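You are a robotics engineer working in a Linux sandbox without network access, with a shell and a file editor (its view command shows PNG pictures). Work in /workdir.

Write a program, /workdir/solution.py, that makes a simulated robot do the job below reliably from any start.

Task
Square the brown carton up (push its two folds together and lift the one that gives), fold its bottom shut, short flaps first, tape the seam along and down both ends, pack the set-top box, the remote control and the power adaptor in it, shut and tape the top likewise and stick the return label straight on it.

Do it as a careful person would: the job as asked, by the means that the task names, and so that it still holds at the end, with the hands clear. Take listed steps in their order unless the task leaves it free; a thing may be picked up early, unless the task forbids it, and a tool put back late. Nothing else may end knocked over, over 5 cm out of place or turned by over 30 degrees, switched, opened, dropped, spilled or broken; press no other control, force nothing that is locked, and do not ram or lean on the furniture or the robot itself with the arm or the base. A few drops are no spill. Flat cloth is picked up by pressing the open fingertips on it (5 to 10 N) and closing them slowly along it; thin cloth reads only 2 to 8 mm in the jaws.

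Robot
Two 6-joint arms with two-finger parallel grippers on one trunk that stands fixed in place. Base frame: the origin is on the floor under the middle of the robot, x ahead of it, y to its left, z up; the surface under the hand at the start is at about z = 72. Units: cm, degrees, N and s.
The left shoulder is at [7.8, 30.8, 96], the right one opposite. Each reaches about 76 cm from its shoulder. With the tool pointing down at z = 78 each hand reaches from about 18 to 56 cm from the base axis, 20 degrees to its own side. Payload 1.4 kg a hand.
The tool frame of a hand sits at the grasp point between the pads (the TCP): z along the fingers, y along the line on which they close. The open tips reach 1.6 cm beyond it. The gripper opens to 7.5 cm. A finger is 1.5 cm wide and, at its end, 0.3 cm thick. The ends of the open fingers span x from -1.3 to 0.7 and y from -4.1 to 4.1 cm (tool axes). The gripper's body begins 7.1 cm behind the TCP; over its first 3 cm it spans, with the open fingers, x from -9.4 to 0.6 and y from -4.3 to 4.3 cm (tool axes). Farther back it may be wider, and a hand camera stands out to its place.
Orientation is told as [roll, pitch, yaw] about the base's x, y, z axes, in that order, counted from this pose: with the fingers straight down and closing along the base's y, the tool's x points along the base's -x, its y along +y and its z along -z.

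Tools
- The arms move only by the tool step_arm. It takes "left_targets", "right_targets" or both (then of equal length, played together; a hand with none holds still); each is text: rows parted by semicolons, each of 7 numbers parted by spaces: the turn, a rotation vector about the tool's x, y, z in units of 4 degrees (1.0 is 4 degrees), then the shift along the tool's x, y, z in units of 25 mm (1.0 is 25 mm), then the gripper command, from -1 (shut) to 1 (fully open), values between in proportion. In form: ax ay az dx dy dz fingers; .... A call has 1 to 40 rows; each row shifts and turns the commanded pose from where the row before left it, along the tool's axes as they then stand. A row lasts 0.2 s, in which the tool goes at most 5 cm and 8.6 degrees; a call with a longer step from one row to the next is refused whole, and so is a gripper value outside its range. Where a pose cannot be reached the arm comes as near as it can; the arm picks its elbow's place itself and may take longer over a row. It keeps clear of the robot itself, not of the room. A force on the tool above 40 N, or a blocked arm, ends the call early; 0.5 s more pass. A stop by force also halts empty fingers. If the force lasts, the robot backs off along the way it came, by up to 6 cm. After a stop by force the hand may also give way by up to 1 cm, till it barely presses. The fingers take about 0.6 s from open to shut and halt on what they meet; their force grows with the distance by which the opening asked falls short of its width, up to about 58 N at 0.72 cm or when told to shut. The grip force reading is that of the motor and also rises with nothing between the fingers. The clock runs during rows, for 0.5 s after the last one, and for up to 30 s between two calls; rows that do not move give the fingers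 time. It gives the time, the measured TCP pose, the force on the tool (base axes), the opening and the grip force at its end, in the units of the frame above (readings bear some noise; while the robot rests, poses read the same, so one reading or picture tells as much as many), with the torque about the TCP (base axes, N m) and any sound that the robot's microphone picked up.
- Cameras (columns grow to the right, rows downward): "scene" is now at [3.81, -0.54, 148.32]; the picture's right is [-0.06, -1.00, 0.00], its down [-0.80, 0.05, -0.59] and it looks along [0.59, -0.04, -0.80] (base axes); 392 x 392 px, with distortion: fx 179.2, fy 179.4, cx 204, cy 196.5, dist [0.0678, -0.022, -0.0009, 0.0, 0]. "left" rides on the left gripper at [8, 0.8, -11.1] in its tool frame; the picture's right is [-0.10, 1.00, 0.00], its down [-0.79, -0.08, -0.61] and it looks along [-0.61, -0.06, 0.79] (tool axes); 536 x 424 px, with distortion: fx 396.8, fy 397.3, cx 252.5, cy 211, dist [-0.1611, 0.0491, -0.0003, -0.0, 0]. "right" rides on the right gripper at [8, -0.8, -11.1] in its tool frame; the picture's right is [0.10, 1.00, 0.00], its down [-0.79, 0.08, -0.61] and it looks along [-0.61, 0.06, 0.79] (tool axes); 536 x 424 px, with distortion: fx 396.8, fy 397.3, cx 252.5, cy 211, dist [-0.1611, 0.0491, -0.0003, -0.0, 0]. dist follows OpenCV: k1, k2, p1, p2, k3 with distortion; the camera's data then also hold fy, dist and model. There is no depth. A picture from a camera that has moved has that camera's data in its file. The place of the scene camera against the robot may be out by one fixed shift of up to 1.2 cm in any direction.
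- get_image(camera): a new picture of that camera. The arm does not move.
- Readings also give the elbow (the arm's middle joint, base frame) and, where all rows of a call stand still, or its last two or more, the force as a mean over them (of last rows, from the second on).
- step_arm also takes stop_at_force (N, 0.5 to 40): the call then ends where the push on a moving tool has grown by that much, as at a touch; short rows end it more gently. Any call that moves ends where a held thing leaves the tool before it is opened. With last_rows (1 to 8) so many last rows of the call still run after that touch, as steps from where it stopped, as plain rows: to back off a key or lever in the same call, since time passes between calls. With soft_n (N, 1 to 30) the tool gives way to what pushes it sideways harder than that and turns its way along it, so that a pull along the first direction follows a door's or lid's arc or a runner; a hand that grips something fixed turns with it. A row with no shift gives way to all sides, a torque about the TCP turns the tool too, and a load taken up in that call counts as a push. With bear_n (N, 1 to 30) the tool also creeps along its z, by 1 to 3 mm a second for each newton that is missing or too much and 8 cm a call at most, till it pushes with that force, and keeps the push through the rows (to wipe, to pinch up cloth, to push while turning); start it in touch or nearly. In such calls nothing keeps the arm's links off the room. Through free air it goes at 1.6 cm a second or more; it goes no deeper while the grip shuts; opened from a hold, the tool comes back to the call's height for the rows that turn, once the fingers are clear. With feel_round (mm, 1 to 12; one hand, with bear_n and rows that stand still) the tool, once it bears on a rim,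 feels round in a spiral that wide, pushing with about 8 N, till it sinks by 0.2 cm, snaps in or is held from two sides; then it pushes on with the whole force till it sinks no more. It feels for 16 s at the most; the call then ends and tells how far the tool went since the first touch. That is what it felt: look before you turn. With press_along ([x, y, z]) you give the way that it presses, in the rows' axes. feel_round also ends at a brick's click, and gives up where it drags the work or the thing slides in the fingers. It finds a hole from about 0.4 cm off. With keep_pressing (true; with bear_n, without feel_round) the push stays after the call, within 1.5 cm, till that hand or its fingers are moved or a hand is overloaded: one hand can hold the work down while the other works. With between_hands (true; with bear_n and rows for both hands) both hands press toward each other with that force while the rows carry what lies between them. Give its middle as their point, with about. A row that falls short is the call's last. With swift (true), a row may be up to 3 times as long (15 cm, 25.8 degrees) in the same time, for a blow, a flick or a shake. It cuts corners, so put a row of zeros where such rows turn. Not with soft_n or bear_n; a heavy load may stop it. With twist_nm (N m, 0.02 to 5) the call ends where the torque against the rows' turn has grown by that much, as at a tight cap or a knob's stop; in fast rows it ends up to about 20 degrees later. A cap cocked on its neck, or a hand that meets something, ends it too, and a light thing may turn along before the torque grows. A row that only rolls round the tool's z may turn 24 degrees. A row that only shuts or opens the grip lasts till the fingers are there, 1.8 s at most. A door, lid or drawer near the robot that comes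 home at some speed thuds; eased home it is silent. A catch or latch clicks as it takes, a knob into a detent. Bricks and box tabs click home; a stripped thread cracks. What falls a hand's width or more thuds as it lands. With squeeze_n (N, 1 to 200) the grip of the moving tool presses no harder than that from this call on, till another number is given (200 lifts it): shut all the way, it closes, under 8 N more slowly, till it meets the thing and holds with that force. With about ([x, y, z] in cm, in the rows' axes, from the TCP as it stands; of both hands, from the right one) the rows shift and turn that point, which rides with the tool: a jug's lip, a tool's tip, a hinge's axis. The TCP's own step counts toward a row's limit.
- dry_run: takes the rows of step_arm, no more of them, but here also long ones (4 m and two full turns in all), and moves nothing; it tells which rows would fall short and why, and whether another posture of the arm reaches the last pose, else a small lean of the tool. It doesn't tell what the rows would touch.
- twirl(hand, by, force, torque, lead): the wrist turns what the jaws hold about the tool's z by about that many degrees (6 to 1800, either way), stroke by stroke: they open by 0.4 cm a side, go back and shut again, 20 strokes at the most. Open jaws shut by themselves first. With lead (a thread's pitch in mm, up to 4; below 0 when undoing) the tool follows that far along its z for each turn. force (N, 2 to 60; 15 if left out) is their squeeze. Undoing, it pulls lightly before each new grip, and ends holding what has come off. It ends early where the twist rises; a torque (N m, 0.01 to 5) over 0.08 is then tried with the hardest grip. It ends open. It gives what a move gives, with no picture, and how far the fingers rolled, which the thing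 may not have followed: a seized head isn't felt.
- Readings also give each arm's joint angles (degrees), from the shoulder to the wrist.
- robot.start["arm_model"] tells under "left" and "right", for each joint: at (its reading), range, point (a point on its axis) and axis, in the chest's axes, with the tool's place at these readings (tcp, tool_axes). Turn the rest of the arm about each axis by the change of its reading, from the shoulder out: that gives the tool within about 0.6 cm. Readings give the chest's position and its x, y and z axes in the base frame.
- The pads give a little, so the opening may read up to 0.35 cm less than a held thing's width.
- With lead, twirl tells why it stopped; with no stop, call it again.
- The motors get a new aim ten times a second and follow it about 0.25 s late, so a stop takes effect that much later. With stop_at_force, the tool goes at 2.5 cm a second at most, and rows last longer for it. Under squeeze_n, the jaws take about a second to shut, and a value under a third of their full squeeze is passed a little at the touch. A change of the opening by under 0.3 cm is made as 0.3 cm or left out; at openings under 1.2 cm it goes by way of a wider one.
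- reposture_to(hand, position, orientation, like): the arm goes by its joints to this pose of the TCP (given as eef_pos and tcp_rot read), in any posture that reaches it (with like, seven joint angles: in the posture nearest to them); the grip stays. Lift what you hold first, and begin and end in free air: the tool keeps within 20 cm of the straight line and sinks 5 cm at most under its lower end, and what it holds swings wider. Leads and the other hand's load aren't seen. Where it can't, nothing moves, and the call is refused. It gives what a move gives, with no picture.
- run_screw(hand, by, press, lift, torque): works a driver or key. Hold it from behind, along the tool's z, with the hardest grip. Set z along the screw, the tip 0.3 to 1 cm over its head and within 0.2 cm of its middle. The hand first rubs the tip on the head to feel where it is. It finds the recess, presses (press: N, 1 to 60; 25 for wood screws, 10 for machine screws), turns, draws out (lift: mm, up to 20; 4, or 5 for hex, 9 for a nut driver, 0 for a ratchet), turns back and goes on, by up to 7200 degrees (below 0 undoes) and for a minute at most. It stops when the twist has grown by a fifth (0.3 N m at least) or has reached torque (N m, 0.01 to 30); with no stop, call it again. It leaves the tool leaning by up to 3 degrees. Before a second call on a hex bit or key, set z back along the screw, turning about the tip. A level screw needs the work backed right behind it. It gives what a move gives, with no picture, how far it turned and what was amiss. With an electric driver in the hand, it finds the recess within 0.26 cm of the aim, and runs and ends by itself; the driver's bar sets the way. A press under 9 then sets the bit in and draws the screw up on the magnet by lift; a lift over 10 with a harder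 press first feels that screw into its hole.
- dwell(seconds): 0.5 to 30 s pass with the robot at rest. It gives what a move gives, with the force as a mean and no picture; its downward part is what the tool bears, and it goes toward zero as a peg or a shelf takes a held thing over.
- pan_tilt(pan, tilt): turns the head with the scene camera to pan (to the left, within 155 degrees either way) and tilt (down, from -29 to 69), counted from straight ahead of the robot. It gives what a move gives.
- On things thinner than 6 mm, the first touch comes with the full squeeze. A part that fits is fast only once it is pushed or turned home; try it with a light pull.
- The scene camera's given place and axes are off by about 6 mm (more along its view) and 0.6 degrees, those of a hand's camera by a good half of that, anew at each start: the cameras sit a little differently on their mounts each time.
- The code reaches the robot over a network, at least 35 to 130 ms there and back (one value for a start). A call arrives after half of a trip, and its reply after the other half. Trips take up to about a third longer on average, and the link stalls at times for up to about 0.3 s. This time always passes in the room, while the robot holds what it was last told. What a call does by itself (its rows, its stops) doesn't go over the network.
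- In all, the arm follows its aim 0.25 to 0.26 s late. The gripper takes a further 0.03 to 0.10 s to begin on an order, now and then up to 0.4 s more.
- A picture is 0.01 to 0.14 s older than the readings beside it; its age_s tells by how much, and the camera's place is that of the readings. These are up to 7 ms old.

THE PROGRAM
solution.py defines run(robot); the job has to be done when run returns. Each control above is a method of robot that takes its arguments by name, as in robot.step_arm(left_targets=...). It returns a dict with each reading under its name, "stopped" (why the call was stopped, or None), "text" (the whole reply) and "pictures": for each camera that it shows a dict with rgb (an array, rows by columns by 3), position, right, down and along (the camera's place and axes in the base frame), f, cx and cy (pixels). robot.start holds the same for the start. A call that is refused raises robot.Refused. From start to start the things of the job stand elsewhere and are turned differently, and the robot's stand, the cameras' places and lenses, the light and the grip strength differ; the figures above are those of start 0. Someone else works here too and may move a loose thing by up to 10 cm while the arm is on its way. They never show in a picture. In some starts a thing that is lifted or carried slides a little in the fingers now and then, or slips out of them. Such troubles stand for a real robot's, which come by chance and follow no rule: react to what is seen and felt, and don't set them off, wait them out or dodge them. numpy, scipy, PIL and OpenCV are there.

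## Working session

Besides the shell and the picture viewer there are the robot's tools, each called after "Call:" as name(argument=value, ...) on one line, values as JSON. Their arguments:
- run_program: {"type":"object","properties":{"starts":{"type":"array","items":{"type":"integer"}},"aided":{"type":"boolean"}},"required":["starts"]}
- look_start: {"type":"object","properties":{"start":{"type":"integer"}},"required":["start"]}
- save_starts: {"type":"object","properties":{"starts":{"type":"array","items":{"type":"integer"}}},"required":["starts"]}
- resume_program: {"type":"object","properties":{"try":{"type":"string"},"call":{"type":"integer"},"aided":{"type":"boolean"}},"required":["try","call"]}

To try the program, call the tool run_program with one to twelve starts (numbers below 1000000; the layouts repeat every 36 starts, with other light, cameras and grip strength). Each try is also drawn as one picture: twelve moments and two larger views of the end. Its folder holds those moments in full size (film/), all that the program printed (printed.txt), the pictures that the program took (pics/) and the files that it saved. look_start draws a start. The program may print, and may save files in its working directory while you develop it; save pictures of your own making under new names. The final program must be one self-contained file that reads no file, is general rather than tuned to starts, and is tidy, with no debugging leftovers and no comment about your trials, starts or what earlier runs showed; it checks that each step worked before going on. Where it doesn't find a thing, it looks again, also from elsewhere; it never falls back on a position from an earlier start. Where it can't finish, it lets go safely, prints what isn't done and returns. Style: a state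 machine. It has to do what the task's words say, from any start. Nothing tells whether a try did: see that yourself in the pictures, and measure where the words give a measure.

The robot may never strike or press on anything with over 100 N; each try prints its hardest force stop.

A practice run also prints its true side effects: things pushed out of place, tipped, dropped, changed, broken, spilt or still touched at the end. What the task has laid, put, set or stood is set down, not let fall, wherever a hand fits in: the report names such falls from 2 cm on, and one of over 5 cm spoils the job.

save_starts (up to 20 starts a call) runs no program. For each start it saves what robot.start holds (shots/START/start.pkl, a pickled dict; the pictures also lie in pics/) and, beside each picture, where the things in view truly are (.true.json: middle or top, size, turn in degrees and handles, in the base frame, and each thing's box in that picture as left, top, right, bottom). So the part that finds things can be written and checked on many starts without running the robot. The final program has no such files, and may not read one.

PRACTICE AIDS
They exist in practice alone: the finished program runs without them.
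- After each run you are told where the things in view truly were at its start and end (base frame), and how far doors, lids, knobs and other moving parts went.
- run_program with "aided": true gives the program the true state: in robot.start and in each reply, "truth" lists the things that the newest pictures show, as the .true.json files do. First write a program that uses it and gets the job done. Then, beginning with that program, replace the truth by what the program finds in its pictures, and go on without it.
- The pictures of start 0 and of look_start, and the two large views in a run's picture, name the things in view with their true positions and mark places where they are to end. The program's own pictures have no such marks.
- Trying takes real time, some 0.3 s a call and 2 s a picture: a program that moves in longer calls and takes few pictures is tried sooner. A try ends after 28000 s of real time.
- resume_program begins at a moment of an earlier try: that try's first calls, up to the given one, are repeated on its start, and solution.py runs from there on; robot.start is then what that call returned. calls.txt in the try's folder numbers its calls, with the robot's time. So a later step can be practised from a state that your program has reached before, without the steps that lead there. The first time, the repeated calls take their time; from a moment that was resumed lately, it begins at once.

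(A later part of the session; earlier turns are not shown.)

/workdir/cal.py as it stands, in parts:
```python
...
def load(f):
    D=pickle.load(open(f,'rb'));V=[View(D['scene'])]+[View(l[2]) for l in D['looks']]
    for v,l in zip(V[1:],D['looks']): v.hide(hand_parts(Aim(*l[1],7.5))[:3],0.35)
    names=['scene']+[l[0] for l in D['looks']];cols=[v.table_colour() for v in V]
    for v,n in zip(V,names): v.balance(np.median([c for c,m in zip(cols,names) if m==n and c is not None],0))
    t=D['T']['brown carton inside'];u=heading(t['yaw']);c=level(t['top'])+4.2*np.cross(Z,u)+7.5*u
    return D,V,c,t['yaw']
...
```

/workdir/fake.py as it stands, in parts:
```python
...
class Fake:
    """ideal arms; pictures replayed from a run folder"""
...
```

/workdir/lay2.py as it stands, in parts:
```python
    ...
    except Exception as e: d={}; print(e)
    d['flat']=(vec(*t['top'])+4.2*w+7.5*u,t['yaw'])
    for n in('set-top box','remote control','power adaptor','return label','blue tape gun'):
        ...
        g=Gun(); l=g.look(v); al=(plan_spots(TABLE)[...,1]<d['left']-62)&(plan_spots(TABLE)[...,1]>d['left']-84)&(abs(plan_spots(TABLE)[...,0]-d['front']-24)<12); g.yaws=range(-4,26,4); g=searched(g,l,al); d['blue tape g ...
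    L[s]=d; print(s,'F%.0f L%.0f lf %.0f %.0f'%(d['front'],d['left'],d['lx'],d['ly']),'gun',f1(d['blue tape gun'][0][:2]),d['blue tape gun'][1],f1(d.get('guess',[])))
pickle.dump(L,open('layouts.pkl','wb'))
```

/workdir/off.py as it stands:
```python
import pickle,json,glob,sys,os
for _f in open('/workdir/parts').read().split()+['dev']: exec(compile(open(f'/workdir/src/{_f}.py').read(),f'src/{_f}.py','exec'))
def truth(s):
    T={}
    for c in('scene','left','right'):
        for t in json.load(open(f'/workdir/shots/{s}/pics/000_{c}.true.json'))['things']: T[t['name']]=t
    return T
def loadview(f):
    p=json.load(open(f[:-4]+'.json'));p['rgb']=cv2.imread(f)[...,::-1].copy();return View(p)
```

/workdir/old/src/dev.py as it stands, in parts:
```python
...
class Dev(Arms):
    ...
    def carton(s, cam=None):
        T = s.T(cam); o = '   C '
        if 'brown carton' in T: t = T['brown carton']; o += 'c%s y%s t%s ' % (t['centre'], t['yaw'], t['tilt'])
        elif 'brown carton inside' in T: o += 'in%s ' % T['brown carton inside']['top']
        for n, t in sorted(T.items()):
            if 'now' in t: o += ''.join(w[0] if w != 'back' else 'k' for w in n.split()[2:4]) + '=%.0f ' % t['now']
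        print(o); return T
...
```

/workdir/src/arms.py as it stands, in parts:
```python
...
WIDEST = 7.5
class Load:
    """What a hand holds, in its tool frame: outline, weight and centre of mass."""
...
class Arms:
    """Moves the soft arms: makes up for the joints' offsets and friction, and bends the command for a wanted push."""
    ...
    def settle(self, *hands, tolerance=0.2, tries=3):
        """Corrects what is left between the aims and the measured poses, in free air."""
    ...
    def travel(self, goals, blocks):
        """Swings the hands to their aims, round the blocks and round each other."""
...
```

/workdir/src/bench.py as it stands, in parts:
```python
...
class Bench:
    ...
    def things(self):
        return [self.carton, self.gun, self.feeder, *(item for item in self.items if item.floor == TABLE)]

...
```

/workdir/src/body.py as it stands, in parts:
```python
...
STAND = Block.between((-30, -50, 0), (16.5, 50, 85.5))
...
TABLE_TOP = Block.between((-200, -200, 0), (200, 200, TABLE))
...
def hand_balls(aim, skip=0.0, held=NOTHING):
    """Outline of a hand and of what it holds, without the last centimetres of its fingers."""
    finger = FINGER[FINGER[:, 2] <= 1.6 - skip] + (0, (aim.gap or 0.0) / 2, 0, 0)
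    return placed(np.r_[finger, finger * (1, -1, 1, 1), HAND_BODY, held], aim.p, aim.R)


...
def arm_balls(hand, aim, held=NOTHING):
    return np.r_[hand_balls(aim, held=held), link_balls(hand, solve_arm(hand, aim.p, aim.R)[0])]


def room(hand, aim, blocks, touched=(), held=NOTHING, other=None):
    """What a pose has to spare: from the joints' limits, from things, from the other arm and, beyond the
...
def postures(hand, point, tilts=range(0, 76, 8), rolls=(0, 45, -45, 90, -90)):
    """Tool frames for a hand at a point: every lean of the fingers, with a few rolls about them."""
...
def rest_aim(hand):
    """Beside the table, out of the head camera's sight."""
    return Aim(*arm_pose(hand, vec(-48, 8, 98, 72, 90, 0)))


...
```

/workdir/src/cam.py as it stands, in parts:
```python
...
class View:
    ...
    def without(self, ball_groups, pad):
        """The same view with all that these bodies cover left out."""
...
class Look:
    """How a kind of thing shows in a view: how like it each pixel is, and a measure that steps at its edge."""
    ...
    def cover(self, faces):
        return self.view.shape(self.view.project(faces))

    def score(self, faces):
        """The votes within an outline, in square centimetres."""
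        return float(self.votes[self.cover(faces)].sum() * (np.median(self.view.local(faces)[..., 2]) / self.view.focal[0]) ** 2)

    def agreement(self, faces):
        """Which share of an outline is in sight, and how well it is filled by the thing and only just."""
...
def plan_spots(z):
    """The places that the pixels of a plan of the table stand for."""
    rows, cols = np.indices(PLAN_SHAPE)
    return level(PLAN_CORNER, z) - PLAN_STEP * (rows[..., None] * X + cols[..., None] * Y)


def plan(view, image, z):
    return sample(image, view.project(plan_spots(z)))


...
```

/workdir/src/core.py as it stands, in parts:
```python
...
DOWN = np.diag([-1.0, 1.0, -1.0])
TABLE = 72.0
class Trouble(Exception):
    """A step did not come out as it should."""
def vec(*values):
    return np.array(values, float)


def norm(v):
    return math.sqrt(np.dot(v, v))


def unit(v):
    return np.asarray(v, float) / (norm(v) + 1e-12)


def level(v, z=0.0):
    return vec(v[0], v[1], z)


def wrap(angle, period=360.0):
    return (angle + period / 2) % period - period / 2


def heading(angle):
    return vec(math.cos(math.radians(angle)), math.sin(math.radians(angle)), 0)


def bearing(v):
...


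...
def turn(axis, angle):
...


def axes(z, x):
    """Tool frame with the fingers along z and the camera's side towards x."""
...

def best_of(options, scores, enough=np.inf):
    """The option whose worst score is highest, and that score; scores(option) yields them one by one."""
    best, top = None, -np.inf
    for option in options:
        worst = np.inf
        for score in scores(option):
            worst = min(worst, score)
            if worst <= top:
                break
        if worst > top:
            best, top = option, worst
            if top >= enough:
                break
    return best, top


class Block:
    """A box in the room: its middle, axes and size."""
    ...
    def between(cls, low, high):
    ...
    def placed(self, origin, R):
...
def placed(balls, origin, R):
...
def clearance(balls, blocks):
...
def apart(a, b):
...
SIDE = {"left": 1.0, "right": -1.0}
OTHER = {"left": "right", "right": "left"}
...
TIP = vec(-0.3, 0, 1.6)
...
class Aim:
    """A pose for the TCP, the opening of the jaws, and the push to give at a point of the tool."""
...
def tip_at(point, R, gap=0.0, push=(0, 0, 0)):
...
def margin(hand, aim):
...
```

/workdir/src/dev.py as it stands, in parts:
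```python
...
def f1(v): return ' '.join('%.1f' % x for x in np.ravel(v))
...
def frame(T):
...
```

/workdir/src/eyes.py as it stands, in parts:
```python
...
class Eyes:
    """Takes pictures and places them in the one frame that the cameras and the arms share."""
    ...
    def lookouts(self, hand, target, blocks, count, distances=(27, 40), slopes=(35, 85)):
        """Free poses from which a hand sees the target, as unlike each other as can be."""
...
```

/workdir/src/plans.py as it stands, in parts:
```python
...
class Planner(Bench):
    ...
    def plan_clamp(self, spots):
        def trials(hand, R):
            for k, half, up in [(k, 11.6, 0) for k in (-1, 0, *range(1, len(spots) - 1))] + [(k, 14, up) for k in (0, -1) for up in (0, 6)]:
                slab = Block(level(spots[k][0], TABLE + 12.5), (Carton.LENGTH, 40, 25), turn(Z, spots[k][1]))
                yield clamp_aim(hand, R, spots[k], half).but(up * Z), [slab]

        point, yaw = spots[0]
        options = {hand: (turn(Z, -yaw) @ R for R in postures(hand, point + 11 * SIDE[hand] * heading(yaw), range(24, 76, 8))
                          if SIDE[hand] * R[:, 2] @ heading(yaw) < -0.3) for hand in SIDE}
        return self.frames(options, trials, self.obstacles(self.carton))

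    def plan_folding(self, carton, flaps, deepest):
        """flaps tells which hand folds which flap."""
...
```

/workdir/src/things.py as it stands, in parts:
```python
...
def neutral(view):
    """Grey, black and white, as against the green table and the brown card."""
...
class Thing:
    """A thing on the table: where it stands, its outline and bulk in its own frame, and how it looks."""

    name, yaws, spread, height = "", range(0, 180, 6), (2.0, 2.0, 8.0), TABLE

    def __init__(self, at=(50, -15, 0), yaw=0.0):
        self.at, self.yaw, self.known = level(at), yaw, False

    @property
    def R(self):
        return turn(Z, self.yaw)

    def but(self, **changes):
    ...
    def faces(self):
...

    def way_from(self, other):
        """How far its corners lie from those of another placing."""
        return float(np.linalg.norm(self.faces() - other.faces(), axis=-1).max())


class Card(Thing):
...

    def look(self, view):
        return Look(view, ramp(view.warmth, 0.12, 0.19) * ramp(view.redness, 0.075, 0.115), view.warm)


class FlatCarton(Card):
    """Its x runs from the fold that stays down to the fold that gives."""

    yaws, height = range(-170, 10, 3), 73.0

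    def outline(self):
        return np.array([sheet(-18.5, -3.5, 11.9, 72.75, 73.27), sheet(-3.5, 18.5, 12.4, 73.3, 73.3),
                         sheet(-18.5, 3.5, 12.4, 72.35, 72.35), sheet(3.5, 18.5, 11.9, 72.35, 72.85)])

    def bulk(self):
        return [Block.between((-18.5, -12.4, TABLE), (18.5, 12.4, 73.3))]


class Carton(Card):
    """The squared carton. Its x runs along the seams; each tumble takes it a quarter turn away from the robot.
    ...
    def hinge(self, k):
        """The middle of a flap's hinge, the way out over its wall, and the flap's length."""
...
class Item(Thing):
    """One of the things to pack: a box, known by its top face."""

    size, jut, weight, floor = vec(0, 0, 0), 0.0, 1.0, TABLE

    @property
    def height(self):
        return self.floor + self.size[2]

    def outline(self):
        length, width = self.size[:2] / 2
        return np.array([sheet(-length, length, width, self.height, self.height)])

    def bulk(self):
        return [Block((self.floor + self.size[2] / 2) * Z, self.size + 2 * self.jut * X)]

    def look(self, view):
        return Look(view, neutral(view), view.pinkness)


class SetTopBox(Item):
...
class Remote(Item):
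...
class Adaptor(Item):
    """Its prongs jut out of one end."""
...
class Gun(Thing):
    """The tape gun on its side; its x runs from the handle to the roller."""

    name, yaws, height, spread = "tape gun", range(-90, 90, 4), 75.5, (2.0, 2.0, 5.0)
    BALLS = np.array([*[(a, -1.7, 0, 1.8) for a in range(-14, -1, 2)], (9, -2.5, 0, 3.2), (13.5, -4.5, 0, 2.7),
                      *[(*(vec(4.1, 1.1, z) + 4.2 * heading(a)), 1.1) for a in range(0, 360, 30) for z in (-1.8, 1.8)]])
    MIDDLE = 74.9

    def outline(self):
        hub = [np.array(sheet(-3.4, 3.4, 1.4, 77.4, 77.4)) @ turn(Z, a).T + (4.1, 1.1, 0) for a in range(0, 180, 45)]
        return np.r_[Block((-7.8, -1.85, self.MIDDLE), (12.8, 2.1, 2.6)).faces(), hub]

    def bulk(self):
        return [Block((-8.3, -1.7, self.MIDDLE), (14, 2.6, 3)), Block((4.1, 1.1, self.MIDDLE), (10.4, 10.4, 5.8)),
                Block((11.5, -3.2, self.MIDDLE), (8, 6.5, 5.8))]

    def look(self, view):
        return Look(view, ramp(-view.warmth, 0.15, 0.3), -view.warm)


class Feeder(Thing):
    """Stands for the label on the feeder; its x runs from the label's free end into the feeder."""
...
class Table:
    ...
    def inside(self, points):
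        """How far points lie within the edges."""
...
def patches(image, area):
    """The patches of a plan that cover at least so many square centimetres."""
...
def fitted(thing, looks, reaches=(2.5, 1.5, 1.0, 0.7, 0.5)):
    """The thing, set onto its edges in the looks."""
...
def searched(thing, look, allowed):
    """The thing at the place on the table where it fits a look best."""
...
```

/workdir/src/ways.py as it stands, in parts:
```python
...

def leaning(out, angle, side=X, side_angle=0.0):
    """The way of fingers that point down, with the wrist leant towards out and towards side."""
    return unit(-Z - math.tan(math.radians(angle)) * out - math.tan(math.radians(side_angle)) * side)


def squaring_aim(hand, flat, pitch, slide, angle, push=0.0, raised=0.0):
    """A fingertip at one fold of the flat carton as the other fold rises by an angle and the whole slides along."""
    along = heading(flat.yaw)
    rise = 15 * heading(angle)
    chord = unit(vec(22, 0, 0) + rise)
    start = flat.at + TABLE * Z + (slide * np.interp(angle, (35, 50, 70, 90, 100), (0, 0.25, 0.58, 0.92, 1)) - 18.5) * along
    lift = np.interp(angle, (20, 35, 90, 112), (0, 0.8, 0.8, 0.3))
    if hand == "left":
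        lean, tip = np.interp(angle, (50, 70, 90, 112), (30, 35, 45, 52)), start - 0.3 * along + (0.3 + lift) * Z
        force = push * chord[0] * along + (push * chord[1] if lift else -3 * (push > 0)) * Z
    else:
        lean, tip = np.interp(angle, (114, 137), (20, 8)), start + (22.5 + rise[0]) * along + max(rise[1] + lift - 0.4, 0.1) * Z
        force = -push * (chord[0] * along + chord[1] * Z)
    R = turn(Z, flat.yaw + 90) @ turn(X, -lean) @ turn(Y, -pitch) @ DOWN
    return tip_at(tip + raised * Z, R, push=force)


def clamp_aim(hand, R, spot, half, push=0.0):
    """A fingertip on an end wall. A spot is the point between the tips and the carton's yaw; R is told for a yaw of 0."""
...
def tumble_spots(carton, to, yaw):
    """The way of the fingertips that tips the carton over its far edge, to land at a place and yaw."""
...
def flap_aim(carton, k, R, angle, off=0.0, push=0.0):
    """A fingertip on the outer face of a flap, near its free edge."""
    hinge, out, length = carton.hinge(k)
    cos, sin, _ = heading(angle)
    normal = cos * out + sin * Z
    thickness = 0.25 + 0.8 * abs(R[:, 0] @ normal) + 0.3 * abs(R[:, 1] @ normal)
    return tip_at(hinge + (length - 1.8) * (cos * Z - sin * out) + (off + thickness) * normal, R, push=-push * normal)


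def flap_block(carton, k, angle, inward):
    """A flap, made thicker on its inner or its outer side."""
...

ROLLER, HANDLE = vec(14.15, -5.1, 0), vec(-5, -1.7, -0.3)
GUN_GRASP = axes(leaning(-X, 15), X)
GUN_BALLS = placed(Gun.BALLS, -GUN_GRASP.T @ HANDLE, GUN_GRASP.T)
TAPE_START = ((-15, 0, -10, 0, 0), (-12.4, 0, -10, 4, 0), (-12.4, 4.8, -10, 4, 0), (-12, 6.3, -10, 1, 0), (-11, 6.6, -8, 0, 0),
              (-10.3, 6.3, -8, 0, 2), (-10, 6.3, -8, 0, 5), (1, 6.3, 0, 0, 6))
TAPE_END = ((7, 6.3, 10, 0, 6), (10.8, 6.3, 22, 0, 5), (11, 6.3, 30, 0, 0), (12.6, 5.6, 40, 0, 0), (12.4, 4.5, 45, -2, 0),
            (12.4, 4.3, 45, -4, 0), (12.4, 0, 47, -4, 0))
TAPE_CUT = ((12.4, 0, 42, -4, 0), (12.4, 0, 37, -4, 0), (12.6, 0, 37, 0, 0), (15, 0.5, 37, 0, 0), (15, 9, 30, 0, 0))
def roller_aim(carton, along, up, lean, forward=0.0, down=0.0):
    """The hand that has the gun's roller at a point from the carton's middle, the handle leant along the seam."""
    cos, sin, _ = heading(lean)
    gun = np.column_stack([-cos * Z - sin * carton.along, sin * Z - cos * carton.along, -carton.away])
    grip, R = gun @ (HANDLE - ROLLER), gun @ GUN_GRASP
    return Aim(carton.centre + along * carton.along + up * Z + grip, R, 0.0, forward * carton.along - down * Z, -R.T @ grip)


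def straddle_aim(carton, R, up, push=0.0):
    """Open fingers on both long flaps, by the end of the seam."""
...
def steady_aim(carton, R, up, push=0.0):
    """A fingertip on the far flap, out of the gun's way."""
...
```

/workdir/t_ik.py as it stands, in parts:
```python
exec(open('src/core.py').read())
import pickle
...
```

```bash
cd /workdir; python - <<'E'
import re
s=open('lay2.py').read()
a=s.index("    try: tb"); b=s.index("    d['flat']")
s=s[:a]+"""    green=v.open&(np.abs(v.pinkness)<0.05)&(np.abs(v.warmth)<0.05)&(v.light>0.55); top=plan_spots(TABLE)[patches(plan(v,green,TABLE),40)]
    d=dict(front=np.percentile(top[:,0],.1),left=np.percentile(top[:,1],99.9)); d['lx']=d['front']+42; d['ly']=d['left']-26
"""+s[b:]
s=s.replace("print(s,'F%.0f L%.0f lf %.0f %.0f'%(d['front'],d['left'],d['lx'],d['ly']),'gun',f1(d['blue tape gun'][0][:2]),d['blue tape gun'][1],f1(d.get('guess',[])))","print(s,'F%.0f L%.0f'%(d['front'],d['left']),'g',f1(d['blue tape gun'][0][:2]),d['blue tape gun'][1],f1(d.get('guess',[])),end=' | ')")
open('lay2.py','w').write(s)
E
python lay2.py
```

```text
0 F29 L17 g 52.7 -55.8 0.0  | 1 F24 L25 g 47.9 -42.2 13.0  | 2 F20 L20 g 44.7 -49.7 7.0  | 3 F29 L25 g 49.6 -47.0 16.0 0.4 0.7 | 4 F30 L27 g 53.4 -46.8 10.0  | 5 F30 L17 g 55.6 -53.0 4.0 0.4 0.9 | 6 F25 L26 g 48.4 -46.6 12.0 1.0 0.8 | 7 F35 L25 g 58.7 -42.3 8.0  | 8 F24 L17 g 48.4 -45.8 8.0 0.0 0.0 | 9 F24 L16 g 50.4 -52.5 23.0  | 10 F29 L25 g 51.0 -45.2 25.0  | 11 F24 L30 g 49.9 -39.3 4.0  | 12 F35 L23 g 61.6 -45.0 24.0 0.2 0.5 | 13 F20 L21 g 43.2 -51.0 16.0 0.9 0.8 | 14 F25 L27 g 51.7 -46.1 -2.0  | 15 F34 L22 g 57.6 -45.8 -4.0 0.3 0.8 | 16 F25 L16 g 52.7 -53.0 19.0  | 17 F25 L11 g 48.8 -65.0 8.0 0.8 0.7 | 18 F31 L27 g 51.4 -48.8 6.0  | 19 F29 L17 g 53.4 -56.8 10.0  | 20 F34 L16 g 58.4 -56.8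 10.0  | 21 F34 L15 g 58.0 -55.8 8.0 0.2 0.8 | 22 F25 L11 g 53.0 -58.3 9.0  | 23 F34 L21 g 57.5 -51.6 2.0  | 24 F29 L27 g 53.4 -46.8 10.0  | 25 F34 L26 g 62.8 -46.6 0.0 0.5 0.8 | 26 F38 L25 g 65.6 -45.4 24.0 0.1 0.4 | 27 F35 L27 g 56.0 -41.4 24.0 0.7 0.7 | 28 F26 L11 g 53.7 -62.5 12.0  | 29 F30 L26 g 57.2 -40.6 20.0 0.6 0.8 | 30 F29 L21 g 52.4 -49.4 24.0 0.1 0.7 | 31 F30 L25 g 52.2 -44.9 19.0  | 32 F19 L30 g 41.6 -41.8 8.0 0.8 0.8 | 33 F25 L15 g 47.3 -57.2 5.0  | 34 F20 L29 g 43.4 -41.8 10.0  | 35 F34 L11 g 61.2 -57.0 12.0 0.6 0.8 | 
```

```bash
cd /workdir; cat >> fake.py <<'E'
def world(s, C=None):
    d = pickle.load(open('/workdir/layouts.pkl', 'rb'))[s]; b = (C or Planner)(Fake(s)); tb = b.table = object.__new__(Table)
    tb.front, tb.left = d['front'], d['left']; tb.back, tb.right = tb.front + 68, tb.left - 87
    tb.leaflet = Block.between((d['lx'], d['ly'] - 46, TABLE), (120, d['ly'], 104))
    b.carton = FlatCarton(*d['flat']); b.gun = Gun(*d['blue tape gun']); b.feeder = Feeder(d['return label'][0], d['return label'][1] + 90)
    b.items = [C(*d[C.name]) for C in (SetTopBox, Remote, Adaptor)]
    for t in b.things(): t.known = True
    return b
E
python - <<'E'
from fake import *
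b=world(14); b.obstacles=lambda *a:[TABLE_TOP]
for tum in(1,3):
  c=Carton((45,-15),130); c.tumbles=tum
  for hand,k in(('left',1),('right',0)):
    t0=time.time(); Rs,sp=b.plan_folding(c,{hand:k},135); R=Rs[hand]
    print(tum,hand,sp,f1(c.R.T@R[:,2]),f1(c.R.T@R[:,0]),time.time()-t0)
    standing=[flap_block(c,j,0,False) for j in(2,3)]
    for ang in(0,45,90,135):
        a=flap_aim(c,k,R,ang); hinge,out,_=c.hinge(k); wall=Block(hinge-5*Z-out,(2,c.WIDTH,10),turn(Z,bearing(out)))
        print('  ',ang,'m%.0f'%margin(hand,a),[round(room(hand,a,[],[x]),1) for x in[flap_block(c,k,ang,True),wall,*standing]])
c=Carton((45,-15),130); c.tumbles=1
for k in(0,1): print(k,c.hinge(k))
E
grep -n "shortflaps\|longflaps" ex/*.py | head
```

```text
1 left 0.5358577196322757 -0.3 0.0 -0.9 0.9 0.0 -0.3 0.23896336555480957
   0 m26 [2.5, 2.5, 2.5, 2.5]
   45 m7 [1.0, 1.0, 1.0, 1.0]
   90 m6 [0.7, 0.7, 0.7, 0.7]
   135 m18 [2.5, 0.5, 2.5, 2.3]
1 right -0.5987853908474081 0.3 -0.6 -0.8 -0.4 0.7 -0.7 0.20063519477844238
   0 m28 [2.2, 2.5, 2.5, 2.5]
   45 m37 [2.5, 2.5, 2.0, 2.5]
   90 m48 [2.5, 2.5, -0.5, 2.5]
   135 m51 [0.9, -0.6, -0.6, 2.5]
3 left 0.8175891969605866 -0.3 -0.1 -0.9 0.9 -0.0 -0.3 0.23656916618347168
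   0 m39 [2.5, 2.5, 2.5, 2.5]
   45 m20 [2.5, 2.5, 2.5, 2.5]
   90 m14 [2.5, 2.5, 1.3, 2.5]
   135 m24 [2.5, 0.8, 0.9, 2.5]
3 right -0.3330977381168626 0.3 -0.4 -0.9 0.1 0.9 -0.3 0.1886918544769287
   0 m19 [1.5, 2.5, 2.5, 2.5]
   45 m29 [2.5, 2.5, 2.5, 2.5]
   90 m39 [2.5, 2.5, 1.0, 2.5]
   135 m44 [1.2, -0.3, 0.8, 2.1]
0 (array([ 52.1 , -23.46,  89.25]), array([ 0.64, -0.77,  0.  ]), 7.1)
1 (array([37.9 , -6.54, 89.25]), array([-0.64,  0.77,  0.  ]), 7.1)
ex/e8.py:3:    longflaps(d); d.view('left'); d.view('right'); d.mark('long')
ex/e9.py:4:    longflaps(d, 30); d.mark('long')
ex/lib.py:49:def shortflaps(d, hold=20):
ex/lib.py:68:def longflaps(d, hold=20):
ex/lib.py:152:def longflaps(d, hold=20):
```

```bash
cd /workdir; python - <<'E'
from fake import *
b=world(14); b.obstacles=lambda *a:[TABLE_TOP]
t0=time.time()
print('short flaps (upended), rows y, cols psi 85 95 105 115 for x=38,43,48,53')
for y in(-8,-14,-20,-26):
    o=''
    for x in(38,43,48,53):
        for psi in(85,95,105,115):
            c=Carton((x,y),psi); c.tumbles=1; o+='%5.1f'%b.plan_folding(c,{'left':1,'right':0},135)[1]
        o+=' |'
    print(y,o)
print(time.time()-t0)
for tum in(0,1,2):
  print('tumble',tum)
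  for y in(-10,-18,-26):
    o=''
    for x in(38,45,52):
        for psi in(80,95,110,130):
            c=Carton((x,y),psi); c.tumbles=tum; o+='%5.1f'%b.plan_clamp(tumble_spots(c,c.at,psi))[1]
        o+=' |'
    print(y,o)
print(time.time()-t0)
E
```

```text
short flaps (upended), rows y, cols psi 85 95 105 115 for x=38,43,48,53
-8  -0.3 -0.3 -0.2 -0.4 | -0.4 -0.4 -0.2 -0.2 | -0.2 -0.4 -0.4 -0.5 | -0.6 -0.4 -0.6 -0.7 |
-14  -0.4 -0.3 -0.2 -0.4 | -0.2 -0.3 -0.4 -0.4 | -0.3 -0.3 -0.4 -0.8 | -0.5 -0.8 -0.6 -0.8 |
-20  -0.3 -0.4 -0.4 -0.3 | -0.2 -0.5 -0.4 -0.3 | -0.6 -0.6 -0.4 -0.6 | -0.9 -0.8 -0.9 -1.1 |
-26  -0.6 -0.4 -0.4 -0.5 | -0.7 -0.8 -0.6 -1.1 | -1.0 -1.1 -0.9 -1.3 | -1.0 -1.0 -1.5 -1.6 |
25.899406909942627
tumble 0
-10  -8.1 -7.8 -7.1 -8.1 | -8.0 -8.3 -8.4 -9.2 | -8.0 -7.8 -8.0-10.5 |
-18  -7.7 -7.9 -9.3 -9.4 | -6.6 -7.7 -8.2-12.1 | -8.2 -7.0-11.7-17.2 |
-26  -7.4 -9.3-14.6-12.8 | -7.1 -9.3-17.5-18.7 | -8.2 -7.2-18.8-24.4 |
tumble 1
-10  -6.3 -6.2 -5.9 -6.4 | -7.3 -7.0 -6.6 -8.6 | -7.1 -6.7 -7.4-10.6 |
-18  -6.9 -7.2 -8.7 -8.8 | -7.2 -6.4 -8.0-12.0 | -7.1 -5.8-10.9-17.0 |
-26  -7.7 -8.7-14.5-13.3 | -8.0 -8.5-17.3-19.0 | -7.3 -6.4-18.5-24.5 |
tumble 2
-10  -7.0 -4.5 -4.9 -6.0 | -6.8 -6.6 -7.0 -6.5 | -7.8 -6.3 -6.8 -8.6 |
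-18  -6.2 -6.6 -7.7 -7.5 | -6.6 -6.5 -6.7-10.5 | -7.5 -6.5 -8.0-15.5 |
-26  -6.4 -7.6-12.5-11.5 | -6.6 -7.7-16.0-17.4 | -7.0 -6.2-17.5-23.0 |
42.126697063446045
```

```bash
cd /workdir; python - <<'E'
s=open('src/plans.py').read()
s=s.replace("""options = {hand: (turn(Z, -yaw) @ R for R in postures(hand, point + 11 * SIDE[hand] * heading(yaw), range(24, 76, 8))
                          if SIDE[hand] * R[:, 2] @ heading(yaw) < -0.3) for hand in SIDE}""","""options = {hand: [turn(Z, -yaw) @ R for R in postures(hand, point + 11 * SIDE[hand] * heading(yaw), range(24, 76, 8))
                          if SIDE[hand] * R[:, 2] @ heading(yaw) < -0.3] for hand in SIDE}""")
open('src/plans.py','w').write(s)
E
python - <<'E'
from fake import *
b=world(14); b.obstacles=lambda *a:[TABLE_TOP]
c=Carton((43,-14),92); c.tumbles=1
Rs,sp=b.plan_folding(c,{'left':1,'right':0},135); print(sp)
def show(Rs):
  for hand,k in(('left',1),('right',0)):
    R=Rs[hand]; print(hand,f1(c.R.T@R[:,2]),f1(c.R.T@R[:,0]))
    standing=[flap_block(c,j,0,False) for j in(2,3)]
    for ang in(0,45,90,135):
        a=flap_aim(c,k,R,ang); hinge,out,_=c.hinge(k); wall=Block(hinge-5*Z-out,(2,c.WIDTH,10),turn(Z,bearing(out)))
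        o=arm_balls(OTHER[hand],flap_aim(c,1-k,Rs[OTHER[hand]],ang))
        print('  ',ang,'m%.0f'%margin(hand,a),[round(room(hand,a,[],[x]),1) for x in[flap_block(c,k,ang,True),wall,*standing]],'%.1f'%apart(arm_balls(hand,a),o))
show(Rs)
B=turn(Z,2); show({h:B@turn(Y,-12)@turn(X,-SIDE[h]*22)@DOWN for h in SIDE})
t0=time.time()
for tum in(0,1,2):
  print('tumble',tum)
  for y in(-10,-18,-26):
    o=''
    for x in(38,45,52):
        for psi in(80,95,110,130):
            c=Carton((x,y),psi); c.tumbles=tum; o+='%5.1f'%b.plan_clamp(tumble_spots(c,c.at,psi))[1]
        o+=' |'
    print(y,o)
print(time.time()-t0)
E
```

```text
-0.3882505475003273
left -0.3 -0.1 -0.9 0.9 0.3 -0.3
   0 m19 [2.5, 2.5, 2.5, 2.5] 10.7
   45 m6 [0.9, 0.9, 0.9, 0.9] 2.6
   90 m8 [1.2, 1.2, 1.2, 1.2] 1.1
   135 m19 [2.5, 0.1, 1.2, 1.5] 1.4
right 0.3 -0.1 -0.9 -0.9 0.4 -0.3
   0 m17 [2.5, 2.5, 2.5, 2.5] 10.7
   45 m21 [2.5, 2.5, 2.5, 2.5] 2.6
   90 m30 [2.5, 2.5, 2.2, 2.5] 1.1
   135 m37 [2.5, -0.2, 1.7, 0.3] 1.4
left -0.4 -0.2 -0.9 -0.0 1.0 -0.2
   0 m32 [2.5, 2.5, 2.5, 2.5] 20.4
   45 m24 [2.5, 2.5, 2.5, 2.5] 12.5
   90 m27 [2.5, 2.5, 1.4, 0.5] 8.7
   135 m39 [0.8, -1.0, -0.3, 0.4] 10.9
right 0.4 -0.2 -0.9 -0.0 1.0 -0.2
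   0 m24 [2.5, 2.5, 2.5, 2.5] 20.4
   45 m30 [2.5, 2.5, 2.5, 2.5] 12.5
   90 m39 [2.5, 2.5, 1.4, 0.5] 8.7
   135 m46 [0.8, -1.0, -0.3, 0.4] 10.9
tumble 0
-10   1.5  1.3  1.6  1.1 |  1.5  1.4  1.4  1.3 |  1.4  1.6  1.4  0.1 |
-18   1.2  1.2  1.9  0.5 |  1.7  1.3  1.9  0.5 |  1.3  1.7  1.1 -1.6 |
-26   0.7  1.1  0.8 -0.3 |  1.2  1.8  1.1 -1.1 |  1.3  1.8  0.1 -4.4 |
tumble 1
-10   2.0  1.4  1.6  1.3 |  1.5  1.4  1.5  1.3 |  1.4  1.4  1.4  0.2 |
-18   1.3  1.6  1.7  1.2 |  1.3  1.4  1.7  0.8 |  1.3  1.3  1.5 -0.4 |
-26   1.2  1.6  1.4  0.2 |  1.2  2.0  1.5 -0.1 |  1.3  1.9  1.2 -1.2 |
tumble 2
-10   1.6  1.3  1.6  1.0 |  1.4  1.4  1.4  1.3 |  1.4  1.6  1.4  0.1 |
-18   1.9  1.7  1.2  0.9 |  1.7  1.3  1.7  0.5 |  1.6  1.5  1.6 -0.3 |
-26   1.6  1.3  1.4  0.2 |  1.2  1.8  1.3 -0.4 |  1.3  2.2  1.3 -2.8 |
20.866029739379883
```

```bash
cd /workdir; grep -h "MARK\|^(" runs/02[2-6]_start14/printed.txt | tail -22 | cut -c1-200; cat summ.py last.sh mont.py crop.py | head -50
```

```text
(14, 20) L -10.5 72.4 -30.4 -12.7 5.0 | R 24.9 76.2 -18.5 13.8 0.9 (18.7, 0)
(12, 35, 0, 30, 0.8) L -10.2 73.5 -31.6 -10.0 -3.8 | R 22.8 80.8 -18.3 8.8 2.1 (41.6, 2)
(9, 50, 3, 30, 0.8) L -6.8 74.6 -33.4 -12.8 0.9 | R 23.0 83.9 -18.1 5.9 2.8 (61.6, 5)
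(7, 70, 7, 35, 0.8) L -2.3 75.2 -39.5 -7.2 0.5 | R 22.2 86.2 -17.4 3.3 2.4 (85.3, 7)
(6, 90, 11, 45, 0.8) L 1.9 75.9 -50.0 -4.8 1.8 | R 20.8 86.5 -16.6 3.8 -0.1 (108.1, 8)
(6, 100, 12, 50, 0.6) L 2.9 75.8 -55.1 0.3 0.0 | R 19.0 86.0 -16.3 2.2 0.4 (118.0, 7)
(6, 112, 12, 52, 0.3) L 2.8 75.9 -57.4 -0.4 0.3 | R 16.2 84.7 -16.4 3.2 1.7 (130.0, 8)
MARK square 24
MARK stood 38
MARK short 55
MARK short 57
MARK long 76
MARK gun 24
MARK over 31
import json,pickle,numpy as np,cv2,os
for s in range(36):
    if not os.path.exists(f'shots/{s}'): continue
    T={}
    for c in('scene','left','right'):
        for t in json.load(open(f'shots/{s}/pics/000_{c}.true.json'))['things']: T[t['name']]=t
    o=f'{s:2d} '
    for n in['brown carton','set-top box','remote control','power adaptor','return label','label feeder','blue tape gun']:
        if n in T:
            t=T[n]; o+=f"| {n[:3]} {t['centre'][0]:.0f},{t['centre'][1]:.0f},{t['centre'][2]:.0f} y{t['yaw']:.0f} "
        else: o+='| - '
    print(o)
for s in range(20):
    T={}
    for c in('scene','left','right'):
        for t in json.load(open(f'shots/{s}/pics/000_{c}.true.json'))['things']: T[t['name']]=t
    print(s,[T[n]['size'] if n in T else None for n in['brown carton','brown carton inside','set-top box','remote control','power adaptor','return label','label feeder','blue tape gun']])
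ims=[pickle.load(open(f'shots/{s}/start.pkl','rb'))['pictures']['scene']['rgb'] for s in range(12)]
m=np.vstack([np.hstack(ims[i*4:i*4+4]) for i in range(3)])
cv2.imwrite('v/m.png',m[...,::-1])
cv2.imwrite('v/s0.png',cv2.resize(ims[0][100:300,140:340,::-1],None,fx=5,fy=5,interpolation=cv2.INTER_CUBIC))
#!/bin/bash
ls -d /workdir/runs/*/ | sort -V | tail -${1:-1} | head -1
import sys,cv2,numpy as np
# usage: mont.py out cols scale files... ; hand pictures are turned by 180
out,cols,sc=sys.argv[1],int(sys.argv[2]),float(sys.argv[3]);ims=[]
for f in sys.argv[4:]:
    im=cv2.imread(f)
    if ('left' in f.split('/')[-1] or 'right' in f.split('/')[-1]): im=im[::-1,::-1].copy()
    im=cv2.resize(im,None,fx=sc,fy=sc,interpolation=cv2.INTER_CUBIC if sc>1 else cv2.INTER_AREA)
    cv2.putText(im,f.split('/')[-1][:-4],(4,14),0,0.5,(0,255,255),1);ims.append(im)
H=max(i.shape[0] for i in ims);W=max(i.shape[1] for i in ims)
ims=[cv2.copyMakeBorder(i,0,H-i.shape[0],0,W-i.shape[1],0) for i in ims]
while len(ims)%cols: ims.append(ims[0]*0)
cv2.imwrite(out,np.vstack([np.hstack(ims[i:i+cols]) for i in range(0,len(ims),cols)]))
import sys,cv2,numpy as np,glob,os,json
from off import *
# crop.py cols size x y z half files...: scene crops round a point, hand pictures whole
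cols,S=int(sys.argv[1]),int(sys.argv[2]);c=vec(*map(float,sys.argv[3:6]));half=int(sys.argv[6]);ims=[]
for f in sys.argv[7:]:
    im=cv2.imread(f);b=os.path.basename(f)
    if 'scene' in b:
        u,v=loadview(f).project(c).astype(int);im=cv2.copyMakeBorder(im,half,half,half,half,0)[v:v+2*half,u:u+2*half];im=cv2.resize(im,(S,S),interpolation=cv2.INTER_CUBIC)
    else:
        im=cv2.resize(im[::-1,::-1],(S,int(S*424/536)),interpolation=cv2.INTER_AREA);im=cv2.copyMakeBorder(im,0,S-im.shape[0],0,0,0)
    im=(255*(im/255.)**0.8).astype(np.uint8);cv2.putText(im,b[:-4],(4,14),0,0.5,(0,255,255),1);ims.append(im)
while len(ims)%cols: ims.append(ims[0]*0)
cv2.imwrite('v/a.png',np.vstack([np.hstack(ims[i:i+cols]) for i in range(0,len(ims),cols)]))
```

```bash
cd /workdir; python - <<'E'
s=open('src/things.py').read()
s=s.replace('''    name, yaws, spread, height = "", range(0, 180, 6), (2.0, 2.0, 8.0), TABLE
''','''    name, yaws, spread = "", range(0, 180, 6), (2.0, 2.0, 8.0)
    height, floor, footing = TABLE, TABLE, 5.0
''')
s=s.replace('''    def way_from(self, other):
        """How far its corners lie from those of another placing."""
        return float(np.linalg.norm(self.faces() - other.faces(), axis=-1).max())
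''','''    def balls(self, step=3.0):
        return np.concatenate([block.balls(step) for block in self.blocks()])

    def towards(self, other, share):
        return self.but(at=self.at + share * (other.at - self.at), yaw=self.yaw + share * (other.yaw - self.yaw))

    def way_from(self, other):
        """How far its corners lie from those of another placing."""
        return float(np.linalg.norm(self.faces() - other.faces(), axis=-1).max())
''')
s=s.replace('''    yaws, height = range(-170, 10, 3), 73.0
''','''    yaws, height, footing = range(-170, 10, 3), 73.3, 11.0
''')
s=s.replace('''    size, jut, weight, floor = vec(0, 0, 0), 0.0, 1.0, TABLE
''','''    size, jut, weight, middle = vec(0, 0, 0), 0.0, 1.0, Z
''')
s=s.replace('''    def look(self, view):
        return Look(view, neutral(view), view.pinkness)
''','''    def look(self, view):
        return Look(view, neutral(view), view.pinkness)

    @property
    def width(self):
        return self.size[1]

    def holds(self):
        """The TCP's places and the tool's frames, in the thing's own frame, at which it can be pinched."""
        for side, lean, flip in itertools.product((0, 8, -8), (0, 12, -12, 25, -25, 40, -40, 55, -55), (1, -1)):
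            R = axes(leaning(X, lean, Y, side), flip * X)
            depth = min(2.0, self.size[2] - 0.45 - abs(R[2, 0]) - 3 * abs(R[2, 1]))
            if depth > 0.8:
                yield (self.size[2] - depth) * Z + (0.8 * R[0, 2]) * X - R @ TIP, R
''')
s=s.replace('''    MIDDLE = 74.9
''','''    MIDDLE, ROLLER, HANDLE = 74.9, vec(14.15, -5.1, 0), vec(-5, -1.7, -0.3)
    TAPING = axes(leaning(-X, 15), X)
    width, weight, middle = 2.2, 5.0, vec(1.5, 0.1, 2.9)

    def holds(self):
        """The hold for taping, then those for carrying."""
        for R in (self.TAPING, *(axes(leaning(-X, lean), -X) for lean in (0, 12, 24, 36))):
            yield self.HANDLE + (self.MIDDLE - TABLE) * Z, R

    def balls(self, step=None):
        return placed(self.BALLS, level(self.at, self.MIDDLE), self.R)
''')
open('src/things.py','w').write(s)

s=open('src/core.py').read()
s=s.replace('''def best_of(''','''def leaning(out, angle, side=X, side_angle=0.0):
    """The way of fingers that point down, with the wrist leant towards out and towards side."""
    return unit(-Z - math.tan(math.radians(angle)) * out - math.tan(math.radians(side_angle)) * side)


def best_of(''')
open('src/core.py','w').write(s)

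s=open('src/ways.py').read()
a=s.index('def leaning'); b=s.index('def squaring_aim')
s=s[:a]+'''class Grasp:
    """A hand's hold on a thing: the TCP's place and the tool's frame, both in the thing's own frame."""

    def __init__(self, hand, point, R):
        self.hand, self.point, self.R = hand, point, R

    def aim(self, thing, gap):
        return Aim(level(thing.at, thing.floor) + thing.R @ self.point, thing.R @ self.R, gap)

    def hover(self, thing, gap):
        return self.aim(thing, gap).but(7 * Z)

    def load(self, thing):
        aim = self.aim(thing, 0)
        return Load(placed(thing.balls(), -aim.R.T @ aim.p, aim.R.T), thing.weight, self.R.T @ (thing.middle - self.point))


def dragging_aim(thing, point, R, up=0.0, push=0.0):
    """A fingertip on the top of a thing, at a point of the thing's own frame."""
    return tip_at(level(thing.at, thing.height + 0.7 * abs(R[2, 0]) + up) + thing.R @ point, R, push=-push * Z)


'''+s[b:]
a=s.index('ROLLER, HANDLE ='); b=s.index('TAPE_START')
s=s[:a]+s[b:]
s=s.replace('gun @ (HANDLE - ROLLER), gun @ GUN_GRASP','gun @ (Gun.HANDLE - Gun.ROLLER), gun @ Gun.TAPING')
s=s.replace('''    return tip_at(hinge + (length - 1.8) * (cos * Z - sin * out) + (off + thickness) * normal, R, push=-push * normal)''',
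'''    point = hinge + (length - 1.8) * (cos * Z - sin * out) + (off + thickness) * normal
    return tip_at(point - 1.3 * (k < 2) * carton.away, R, push=-push * normal)''')
open('src/ways.py','w').write(s)
E
cat > src/bench.py <<'E'


# ---------------------------------------------------------------- knowing where things are

class Moved(Trouble):
    """A thing is no longer where it was when the move was planned."""


class Bench:
    """What is known of the table and the things on it, and the ways to look at them and get to them."""

    def __init__(self, robot):
        self.arms = Arms(robot)
        self.eyes = Eyes(self.arms)
        self.table, self.carton, self.gun, self.feeder = None, FlatCarton(), Gun(), Feeder()
        self.items, self.held = [SetTopBox(), Remote(), Adaptor()], {}

    def things(self):
        """The things that stand on the table."""
        held = [thing for thing, _ in self.held.values()]
        return [thing for thing in (self.carton, self.gun, self.feeder, *self.items) if thing.floor == TABLE and thing not in held]

    def others(self, *but):
        return [self.table.leaflet] + [block for thing in self.things() if thing.known and thing not in but for block in thing.blocks()]

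    def obstacles(self, *but):
        if self.table is None:
            return [Block.between((0, -200, 0), (200, 200, TABLE + 10))]
        beside = Block.between((self.table.front + 5, -200, 0), (200, self.table.right - 8, TABLE + 14))
        return [TABLE_TOP, beside, *self.others(*but)]

    def rest(self, *hands):
        self.arms.travel({hand: rest_aim(hand) for hand in hands or SIDE}, self.obstacles())

    def views(self, *hands):
        return [self.eyes.view(camera) for camera in ("scene", *hands)]

    def cleared(self, view, thing):
        """A view without the other things that could hide a thing or be taken for it."""
        known = [other for other in self.things() if other.known and other is not thing]
        if isinstance(thing, Card):
            known = [other for other in known if other is self.gun or norm(other.at - view.at) < norm(thing.at - view.at)]
        blocks = [block for other in known if other is not self.carton for block in other.blocks()] + [self.table.leaflet] * (thing.name != "carton")
        view = view.without([block.balls(50) for block in blocks], 0.2)
        if self.carton in known and isinstance(self.carton, Carton):
            look = self.carton.look(view)
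            view.open &= ~(look.cover(self.carton.faces()) & (cv2.morphologyEx(look.likeness, cv2.MORPH_CLOSE, np.ones((7, 7))) > 0.3))
        return view

    def best_fit(self, guesses, views, within):
        """Of some guesses at a thing, the one that fits the views best within some distance of its place; and how well."""
        spots, found = plan_spots(TABLE), []
        for guess in guesses:
            allowed = (self.table.inside(spots) > -1) & (np.linalg.norm(spots - level(guess.at, TABLE), axis=-1) < within)
            looks = [guess.look(view) for view in views]
            starts = [guess] * guess.known + [searched(guess, look, allowed) for look in looks if look.agreement(guess.faces())[0] > 0.3 or look is looks[0]]
            for k, start in enumerate(starts):
                if all(start.way_from(before) > 2 for before in starts[:k]):
                    thing = fitted(start, looks)
                    seen, filled = np.array([look.agreement(thing.faces()) for look in looks]).T
                    found.append((sum(look.score(thing.faces()) for look in looks), seen @ filled / max(seen.sum(), 0.5), thing))
        return max(found, key=lambda entry: entry[0])[:0:-1]

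    def spot(self, thing, views, guesses=None, within=14.0):
        """Brings what is known of a thing up to date, if the views show it."""
        views = [self.cleared(view, thing) for view in views]
        found, quality = self.best_fit(guesses or [thing], views, within if thing.known else 200)
        if quality >= 0.5:
            thing.__class__, thing.__dict__ = type(found), dict(vars(found), known=True)
        return quality >= 0.5

    def locate(self, thing, views, guesses=None):
        """Finds a thing in the views, or else anywhere on the table with the arms out of the way, or else from close by."""
        if self.spot(thing, views, guesses):
            return
        self.rest()
        views = self.views()
        if self.spot(thing, views, guesses, 200):
            return
        for hand in SIDE:
            if hand not in self.held:
                target = level(thing.at, TABLE) if thing.known else vec(self.table.front + 25, self.table.left - 44 + 24 * SIDE[hand], TABLE)
                for aim in self.eyes.lookouts(hand, target, self.obstacles(), 2, (30, 48), (25, 80)):
                    self.arms.travel({hand: aim}, self.obstacles())
                    if self.spot(thing, [self.eyes.view(hand)], guesses, 200):
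                        return
                self.rest(hand)
        raise Trouble(f"the {thing.name} is not to be seen")

    def look_round(self, guesses=None):
        """Finds the carton, and any other thing that is seen to have left its place."""
        views = self.views()
        self.locate(self.carton, views, guesses)
        for thing in self.things()[1:]:
            seen, filled = thing.look(self.cleared(views[0], thing)).agreement(thing.faces())
            if seen > 0.6 and filled < 0.45:
                self.spot(thing, views)

    def come_to(self, thing, aims, touched=()):
        """Brings the hands to their aims near a thing and looks once more at it."""
        before = thing.but()
        self.arms.travel(aims, self.obstacles(*touched))
        self.arms.settle(*aims)
        if not self.spot(thing, self.views(*aims)):
            raise Trouble(f"the {thing.name} is not to be seen")
        if thing.way_from(before) > 3:
            raise Moved(f"the {thing.name} has been moved")
E
cat > src/plans.py <<'E'


# ---------------------------------------------------------------- choosing places and postures

class Planner(Bench):
    """Chooses places for the things and postures for the hands; each plan ends with the room that it leaves."""

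    def frames(self, options, trials, blocks, enough=1.2):
        """For each hand the first tool frame with enough room, else the best.

        trials(hand, R) lists the aims of a move, each with the blocks that the fingertips touch then."""
        chosen, stands, least = {}, itertools.repeat(None), np.inf
        for hand, frames in options.items():
            chosen[hand], spare = best_of(frames, lambda R: (room(hand, aim, blocks, touched, other=other)
                                                             for (aim, touched), other in zip(trials(hand, R), stands)), enough)
            stands, least = [arm_balls(hand, aim) for aim, _ in trials(hand, chosen[hand])], min(least, spare)
        return chosen, least

    def space(self, thing, place):
        """How far a thing would stay from the others at a place, and from the table's edge."""
        return min(clearance(place.balls(), [STAND, *self.others(thing)]), self.table.inside(place.at) - place.footing)

    def places(self, thing, xs, ys, yaws, cost, gap):
        """The free ones of some places for a thing, the cheapest first."""
        places = sorted((thing.but(at=vec(x, y, 0), yaw=yaw) for x in xs for y in ys for yaw in yaws), key=cost)
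        return (place for place in places if self.space(thing, place) >= gap)

    def plan_squaring(self, flat):
        """The hands' pitches and how far the carton is to slide."""
        blocks, plans = self.obstacles(self.carton)[1:], []

        def spares(hand, pitch, slide):
            away = 1.5 * SIDE[hand] * heading(flat.yaw)
            aims = [squaring_aim(hand, flat, pitch, slide, angle) for angle in (0, 112, 70, 137)[:3 if hand == "left" else 4]]
            for aim in aims + [aims[0].but(-away), aims[1].but(Z - 2 * away * (hand == "left"))]:
                yield min(room(hand, aim, blocks), hand_balls(aim, 3)[:, 2].min() - TABLE + 0.5)

        for slide in (10, 7, 12):
            found = {hand: best_of((0, 10, 20, 30), lambda pitch: spares(hand, pitch, slide), 1.2) for hand in SIDE}
            plans.append(({hand: pitch for hand, (pitch, _) in found.items()}, slide, min(1.2, *(s for _, s in found.values()))))
        return max(plans, key=lambda plan: plan[2])

    def plan_drag(self, thing, goal, points):
        """points tells where each hand presses on the thing."""
        def trials(hand, R):
            for share, up in ((0, 0), (1, 0), (0.5, 0), (0, 5), (1, 5)):
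                yield dragging_aim(thing.towards(goal, share), points[hand], R, up), [Block.between((0, -200, 0), (200, 200, thing.height))]

        options = {hand: postures(hand, thing.at, range(8, 76, 8), (0, 45, -45)) for hand in points}
        return self.frames(options, trials, self.obstacles(thing)[1:])

    def plan_clamp(self, spots):
        def trials(hand, R):
            for k, half, up in [(k, 11.6, 0) for k in (-1, 0, *range(1, len(spots) - 1))] + [(k, 14, up) for k in (0, -1) for up in (0, 6)]:
                slab = Block(level(spots[k][0], TABLE + 12.5), (Carton.LENGTH, 40, 25), turn(Z, spots[k][1]))
                yield clamp_aim(hand, R, spots[k], half).but(up * Z), [slab]

        point, yaw = spots[0]
        options = {hand: [turn(Z, -yaw) @ R for R in postures(hand, point + 11 * SIDE[hand] * heading(yaw), range(24, 76, 8))
                          if SIDE[hand] * R[:, 2] @ heading(yaw) < -0.3] for hand in SIDE}
        return self.frames(options, trials, self.obstacles(self.carton))

    def plan_folding(self, carton, flaps):
        """flaps tells which hand folds which flap."""
        def trials(hand, R):
            k = flaps[hand]
            hinge, out, _ = carton.hinge(k)
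            wall = Block(hinge - 6.2 * Z - out, (2, carton.WIDTH if k < 2 else carton.LENGTH, 10), turn(Z, bearing(out)))
            standing = [flap_block(carton, j, -8, False) for j in (2, 3) if k < 2]
            for angle in (125 if k < 2 else 92, 0, 45, 80):
                yield flap_aim(carton, k, R, angle), [flap_block(carton, k, angle, True), wall, *standing]
            yield flap_aim(carton, k, R, 0, 2.5).but(3 * Z), [flap_block(carton, k, 0, True), *standing]

        def frames(hand, k):
            hinge, out, _ = carton.hinge(k)
            if k < 2:
                return [axes(leaning(out, lean, -carton.away, pitch), turn(Z, roll) @ -carton.away)
                        for lean in (22, 16, 28) for pitch in (12, 4, 20) for roll in (0, 15, -15)]
            return [R for R in postures(hand, hinge, range(20, 70, 7), (0, 30, -30, 60, -60, 90, -90)) if -0.85 < R[:, 2] @ out / -R[2, 2] < -0.3]

        return self.frames({hand: frames(hand, k) for hand, k in flaps.items()}, trials, self.obstacles(self.carton))

    def plan_taping(self, carton):
        """The left hand's frames while it straddles the seam and while it steadies the carton."""
        blocks, body = self.obstacles(self.carton, self.gun), [Block(carton.centre, (carton.LENGTH, carton.WIDTH, carton.DEPTH), carton.R)]
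        gun = Grasp("right", *next(self.gun.holds())).load(self.gun).balls
        way = [roller_aim(carton, *row) for row in TAPE_START + TAPE_END + TAPE_CUT]
        gun_room = min(min(room("right", aim, blocks, held=gun), room("right", aim, body)) for aim in way)
        stands, half = [arm_balls("right", aim, gun) for aim in way], len(TAPE_START) - 1
        along = carton.along
        options = [axes(leaning(along, pitch, carton.away, side), along) for side in (0, 8, -8) for pitch in (42, 50, 58)]
        straddle, first = best_of(options, lambda R: (room("left", straddle_aim(carton, R, up), blocks, body, other=stands[k])
                                                      for up, k in ((0.5, half), (7, 0), (4, half))), 1.0)
        steady, second = best_of(postures("left", carton.rim, range(36, 76, 8), (0, 30, -30, 60, -60, 90, -90)),
                                 lambda R: (room("left", steady_aim(carton, R, 0.3), blocks, body, other=stand)
                                            for stand in stands[:half - 1:-2]), 1.2)
        return straddle, steady, min(gun_room, first, second)

    def grasp_room(self, grasp, thing, place):
        """The room for a hand that takes a thing at a place, or leaves it there."""
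        blocks, gap = self.obstacles(thing)[1:], min(WIDEST, thing.width + 3)
        spare = room(grasp.hand, grasp.aim(place, gap), blocks, [TABLE_TOP] * (thing is self.gun))
        return spare if spare < 0 else min(spare, room(grasp.hand, grasp.hover(place, gap), blocks))

    def plan_relay(self, thing, wanted):
        """A grasp that reaches a thing, and a place from which one of the wanted grasps can then take it."""
        firsts = [grasp for grasp in (Grasp(hand, *hold) for hold in thing.holds() for hand in SIDE) if self.grasp_room(grasp, thing, thing) > 0.3]
        for gap, spare in ((4, 1.2), (2, 0.6), (1, 0.3)) * bool(firsts):
            for place in self.places(thing, np.arange(26, 58, 3), np.arange(-66, 12, 3), range(-180, 180, 15),
                                     lambda place: norm(place.at - thing.at) + abs(wrap(place.yaw - thing.yaw)) / 8, gap):
                if any(self.grasp_room(grasp, thing, place) > spare for grasp in wanted):
                    for grasp in firsts:
                        if self.grasp_room(grasp, thing, place) > spare / 2:
                            return grasp, place
        return None
E
python - <<'E'
from fake import *
for s in (14,16,0,3,11,29,26,32,35,17,13,1):
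    b=world(s); t0=time.time(); flat=b.carton
    o='%d now %.1f'%(s,b.plan_squaring(flat)[2])
    cost=lambda p:0.5*abs(p.at[0]-43)+0.3*abs(p.at[1]+21)+0.3*abs(p.yaw+90)
    def sc(p):
        yield 2.5+min(b.space(flat,flat.towards(p,k/6)) for k in range(1,6))
        yield b.plan_squaring(p)[2]
    p,r=best_of(b.places(flat,np.arange(37,56,3),np.arange(-36,-12,2),(-90,-82,-98),cost,1),sc,1.0)
    o+=' -> %s %.0f room %.1f path %.1f'%(f1(p.at[:2]),p.yaw,r,next(sc(p))-2.5)
    for pts in (11*X,vec(9,-8,0),vec(9,8,0),9*Y,-9*Y): o+=' %.1f'%b.plan_drag(flat,p,{'left':-pts,'right':pts})[1]
    print(o,b.plan_squaring(p)[:2],'%.1fs'%(time.time()-t0))
E
```

```text
14 now 1.2 -> 43.0 -20.0 -90 room 1.2 path 0.9 2.3 2.2 2.2 2.2 1.8 ({'left': 20, 'right': 0}, 10) 0.3sTraceback (most recent call last):
  File "<stdin>", line 10, in <module>
AttributeError: 'NoneType' object has no attribute 'at'
```

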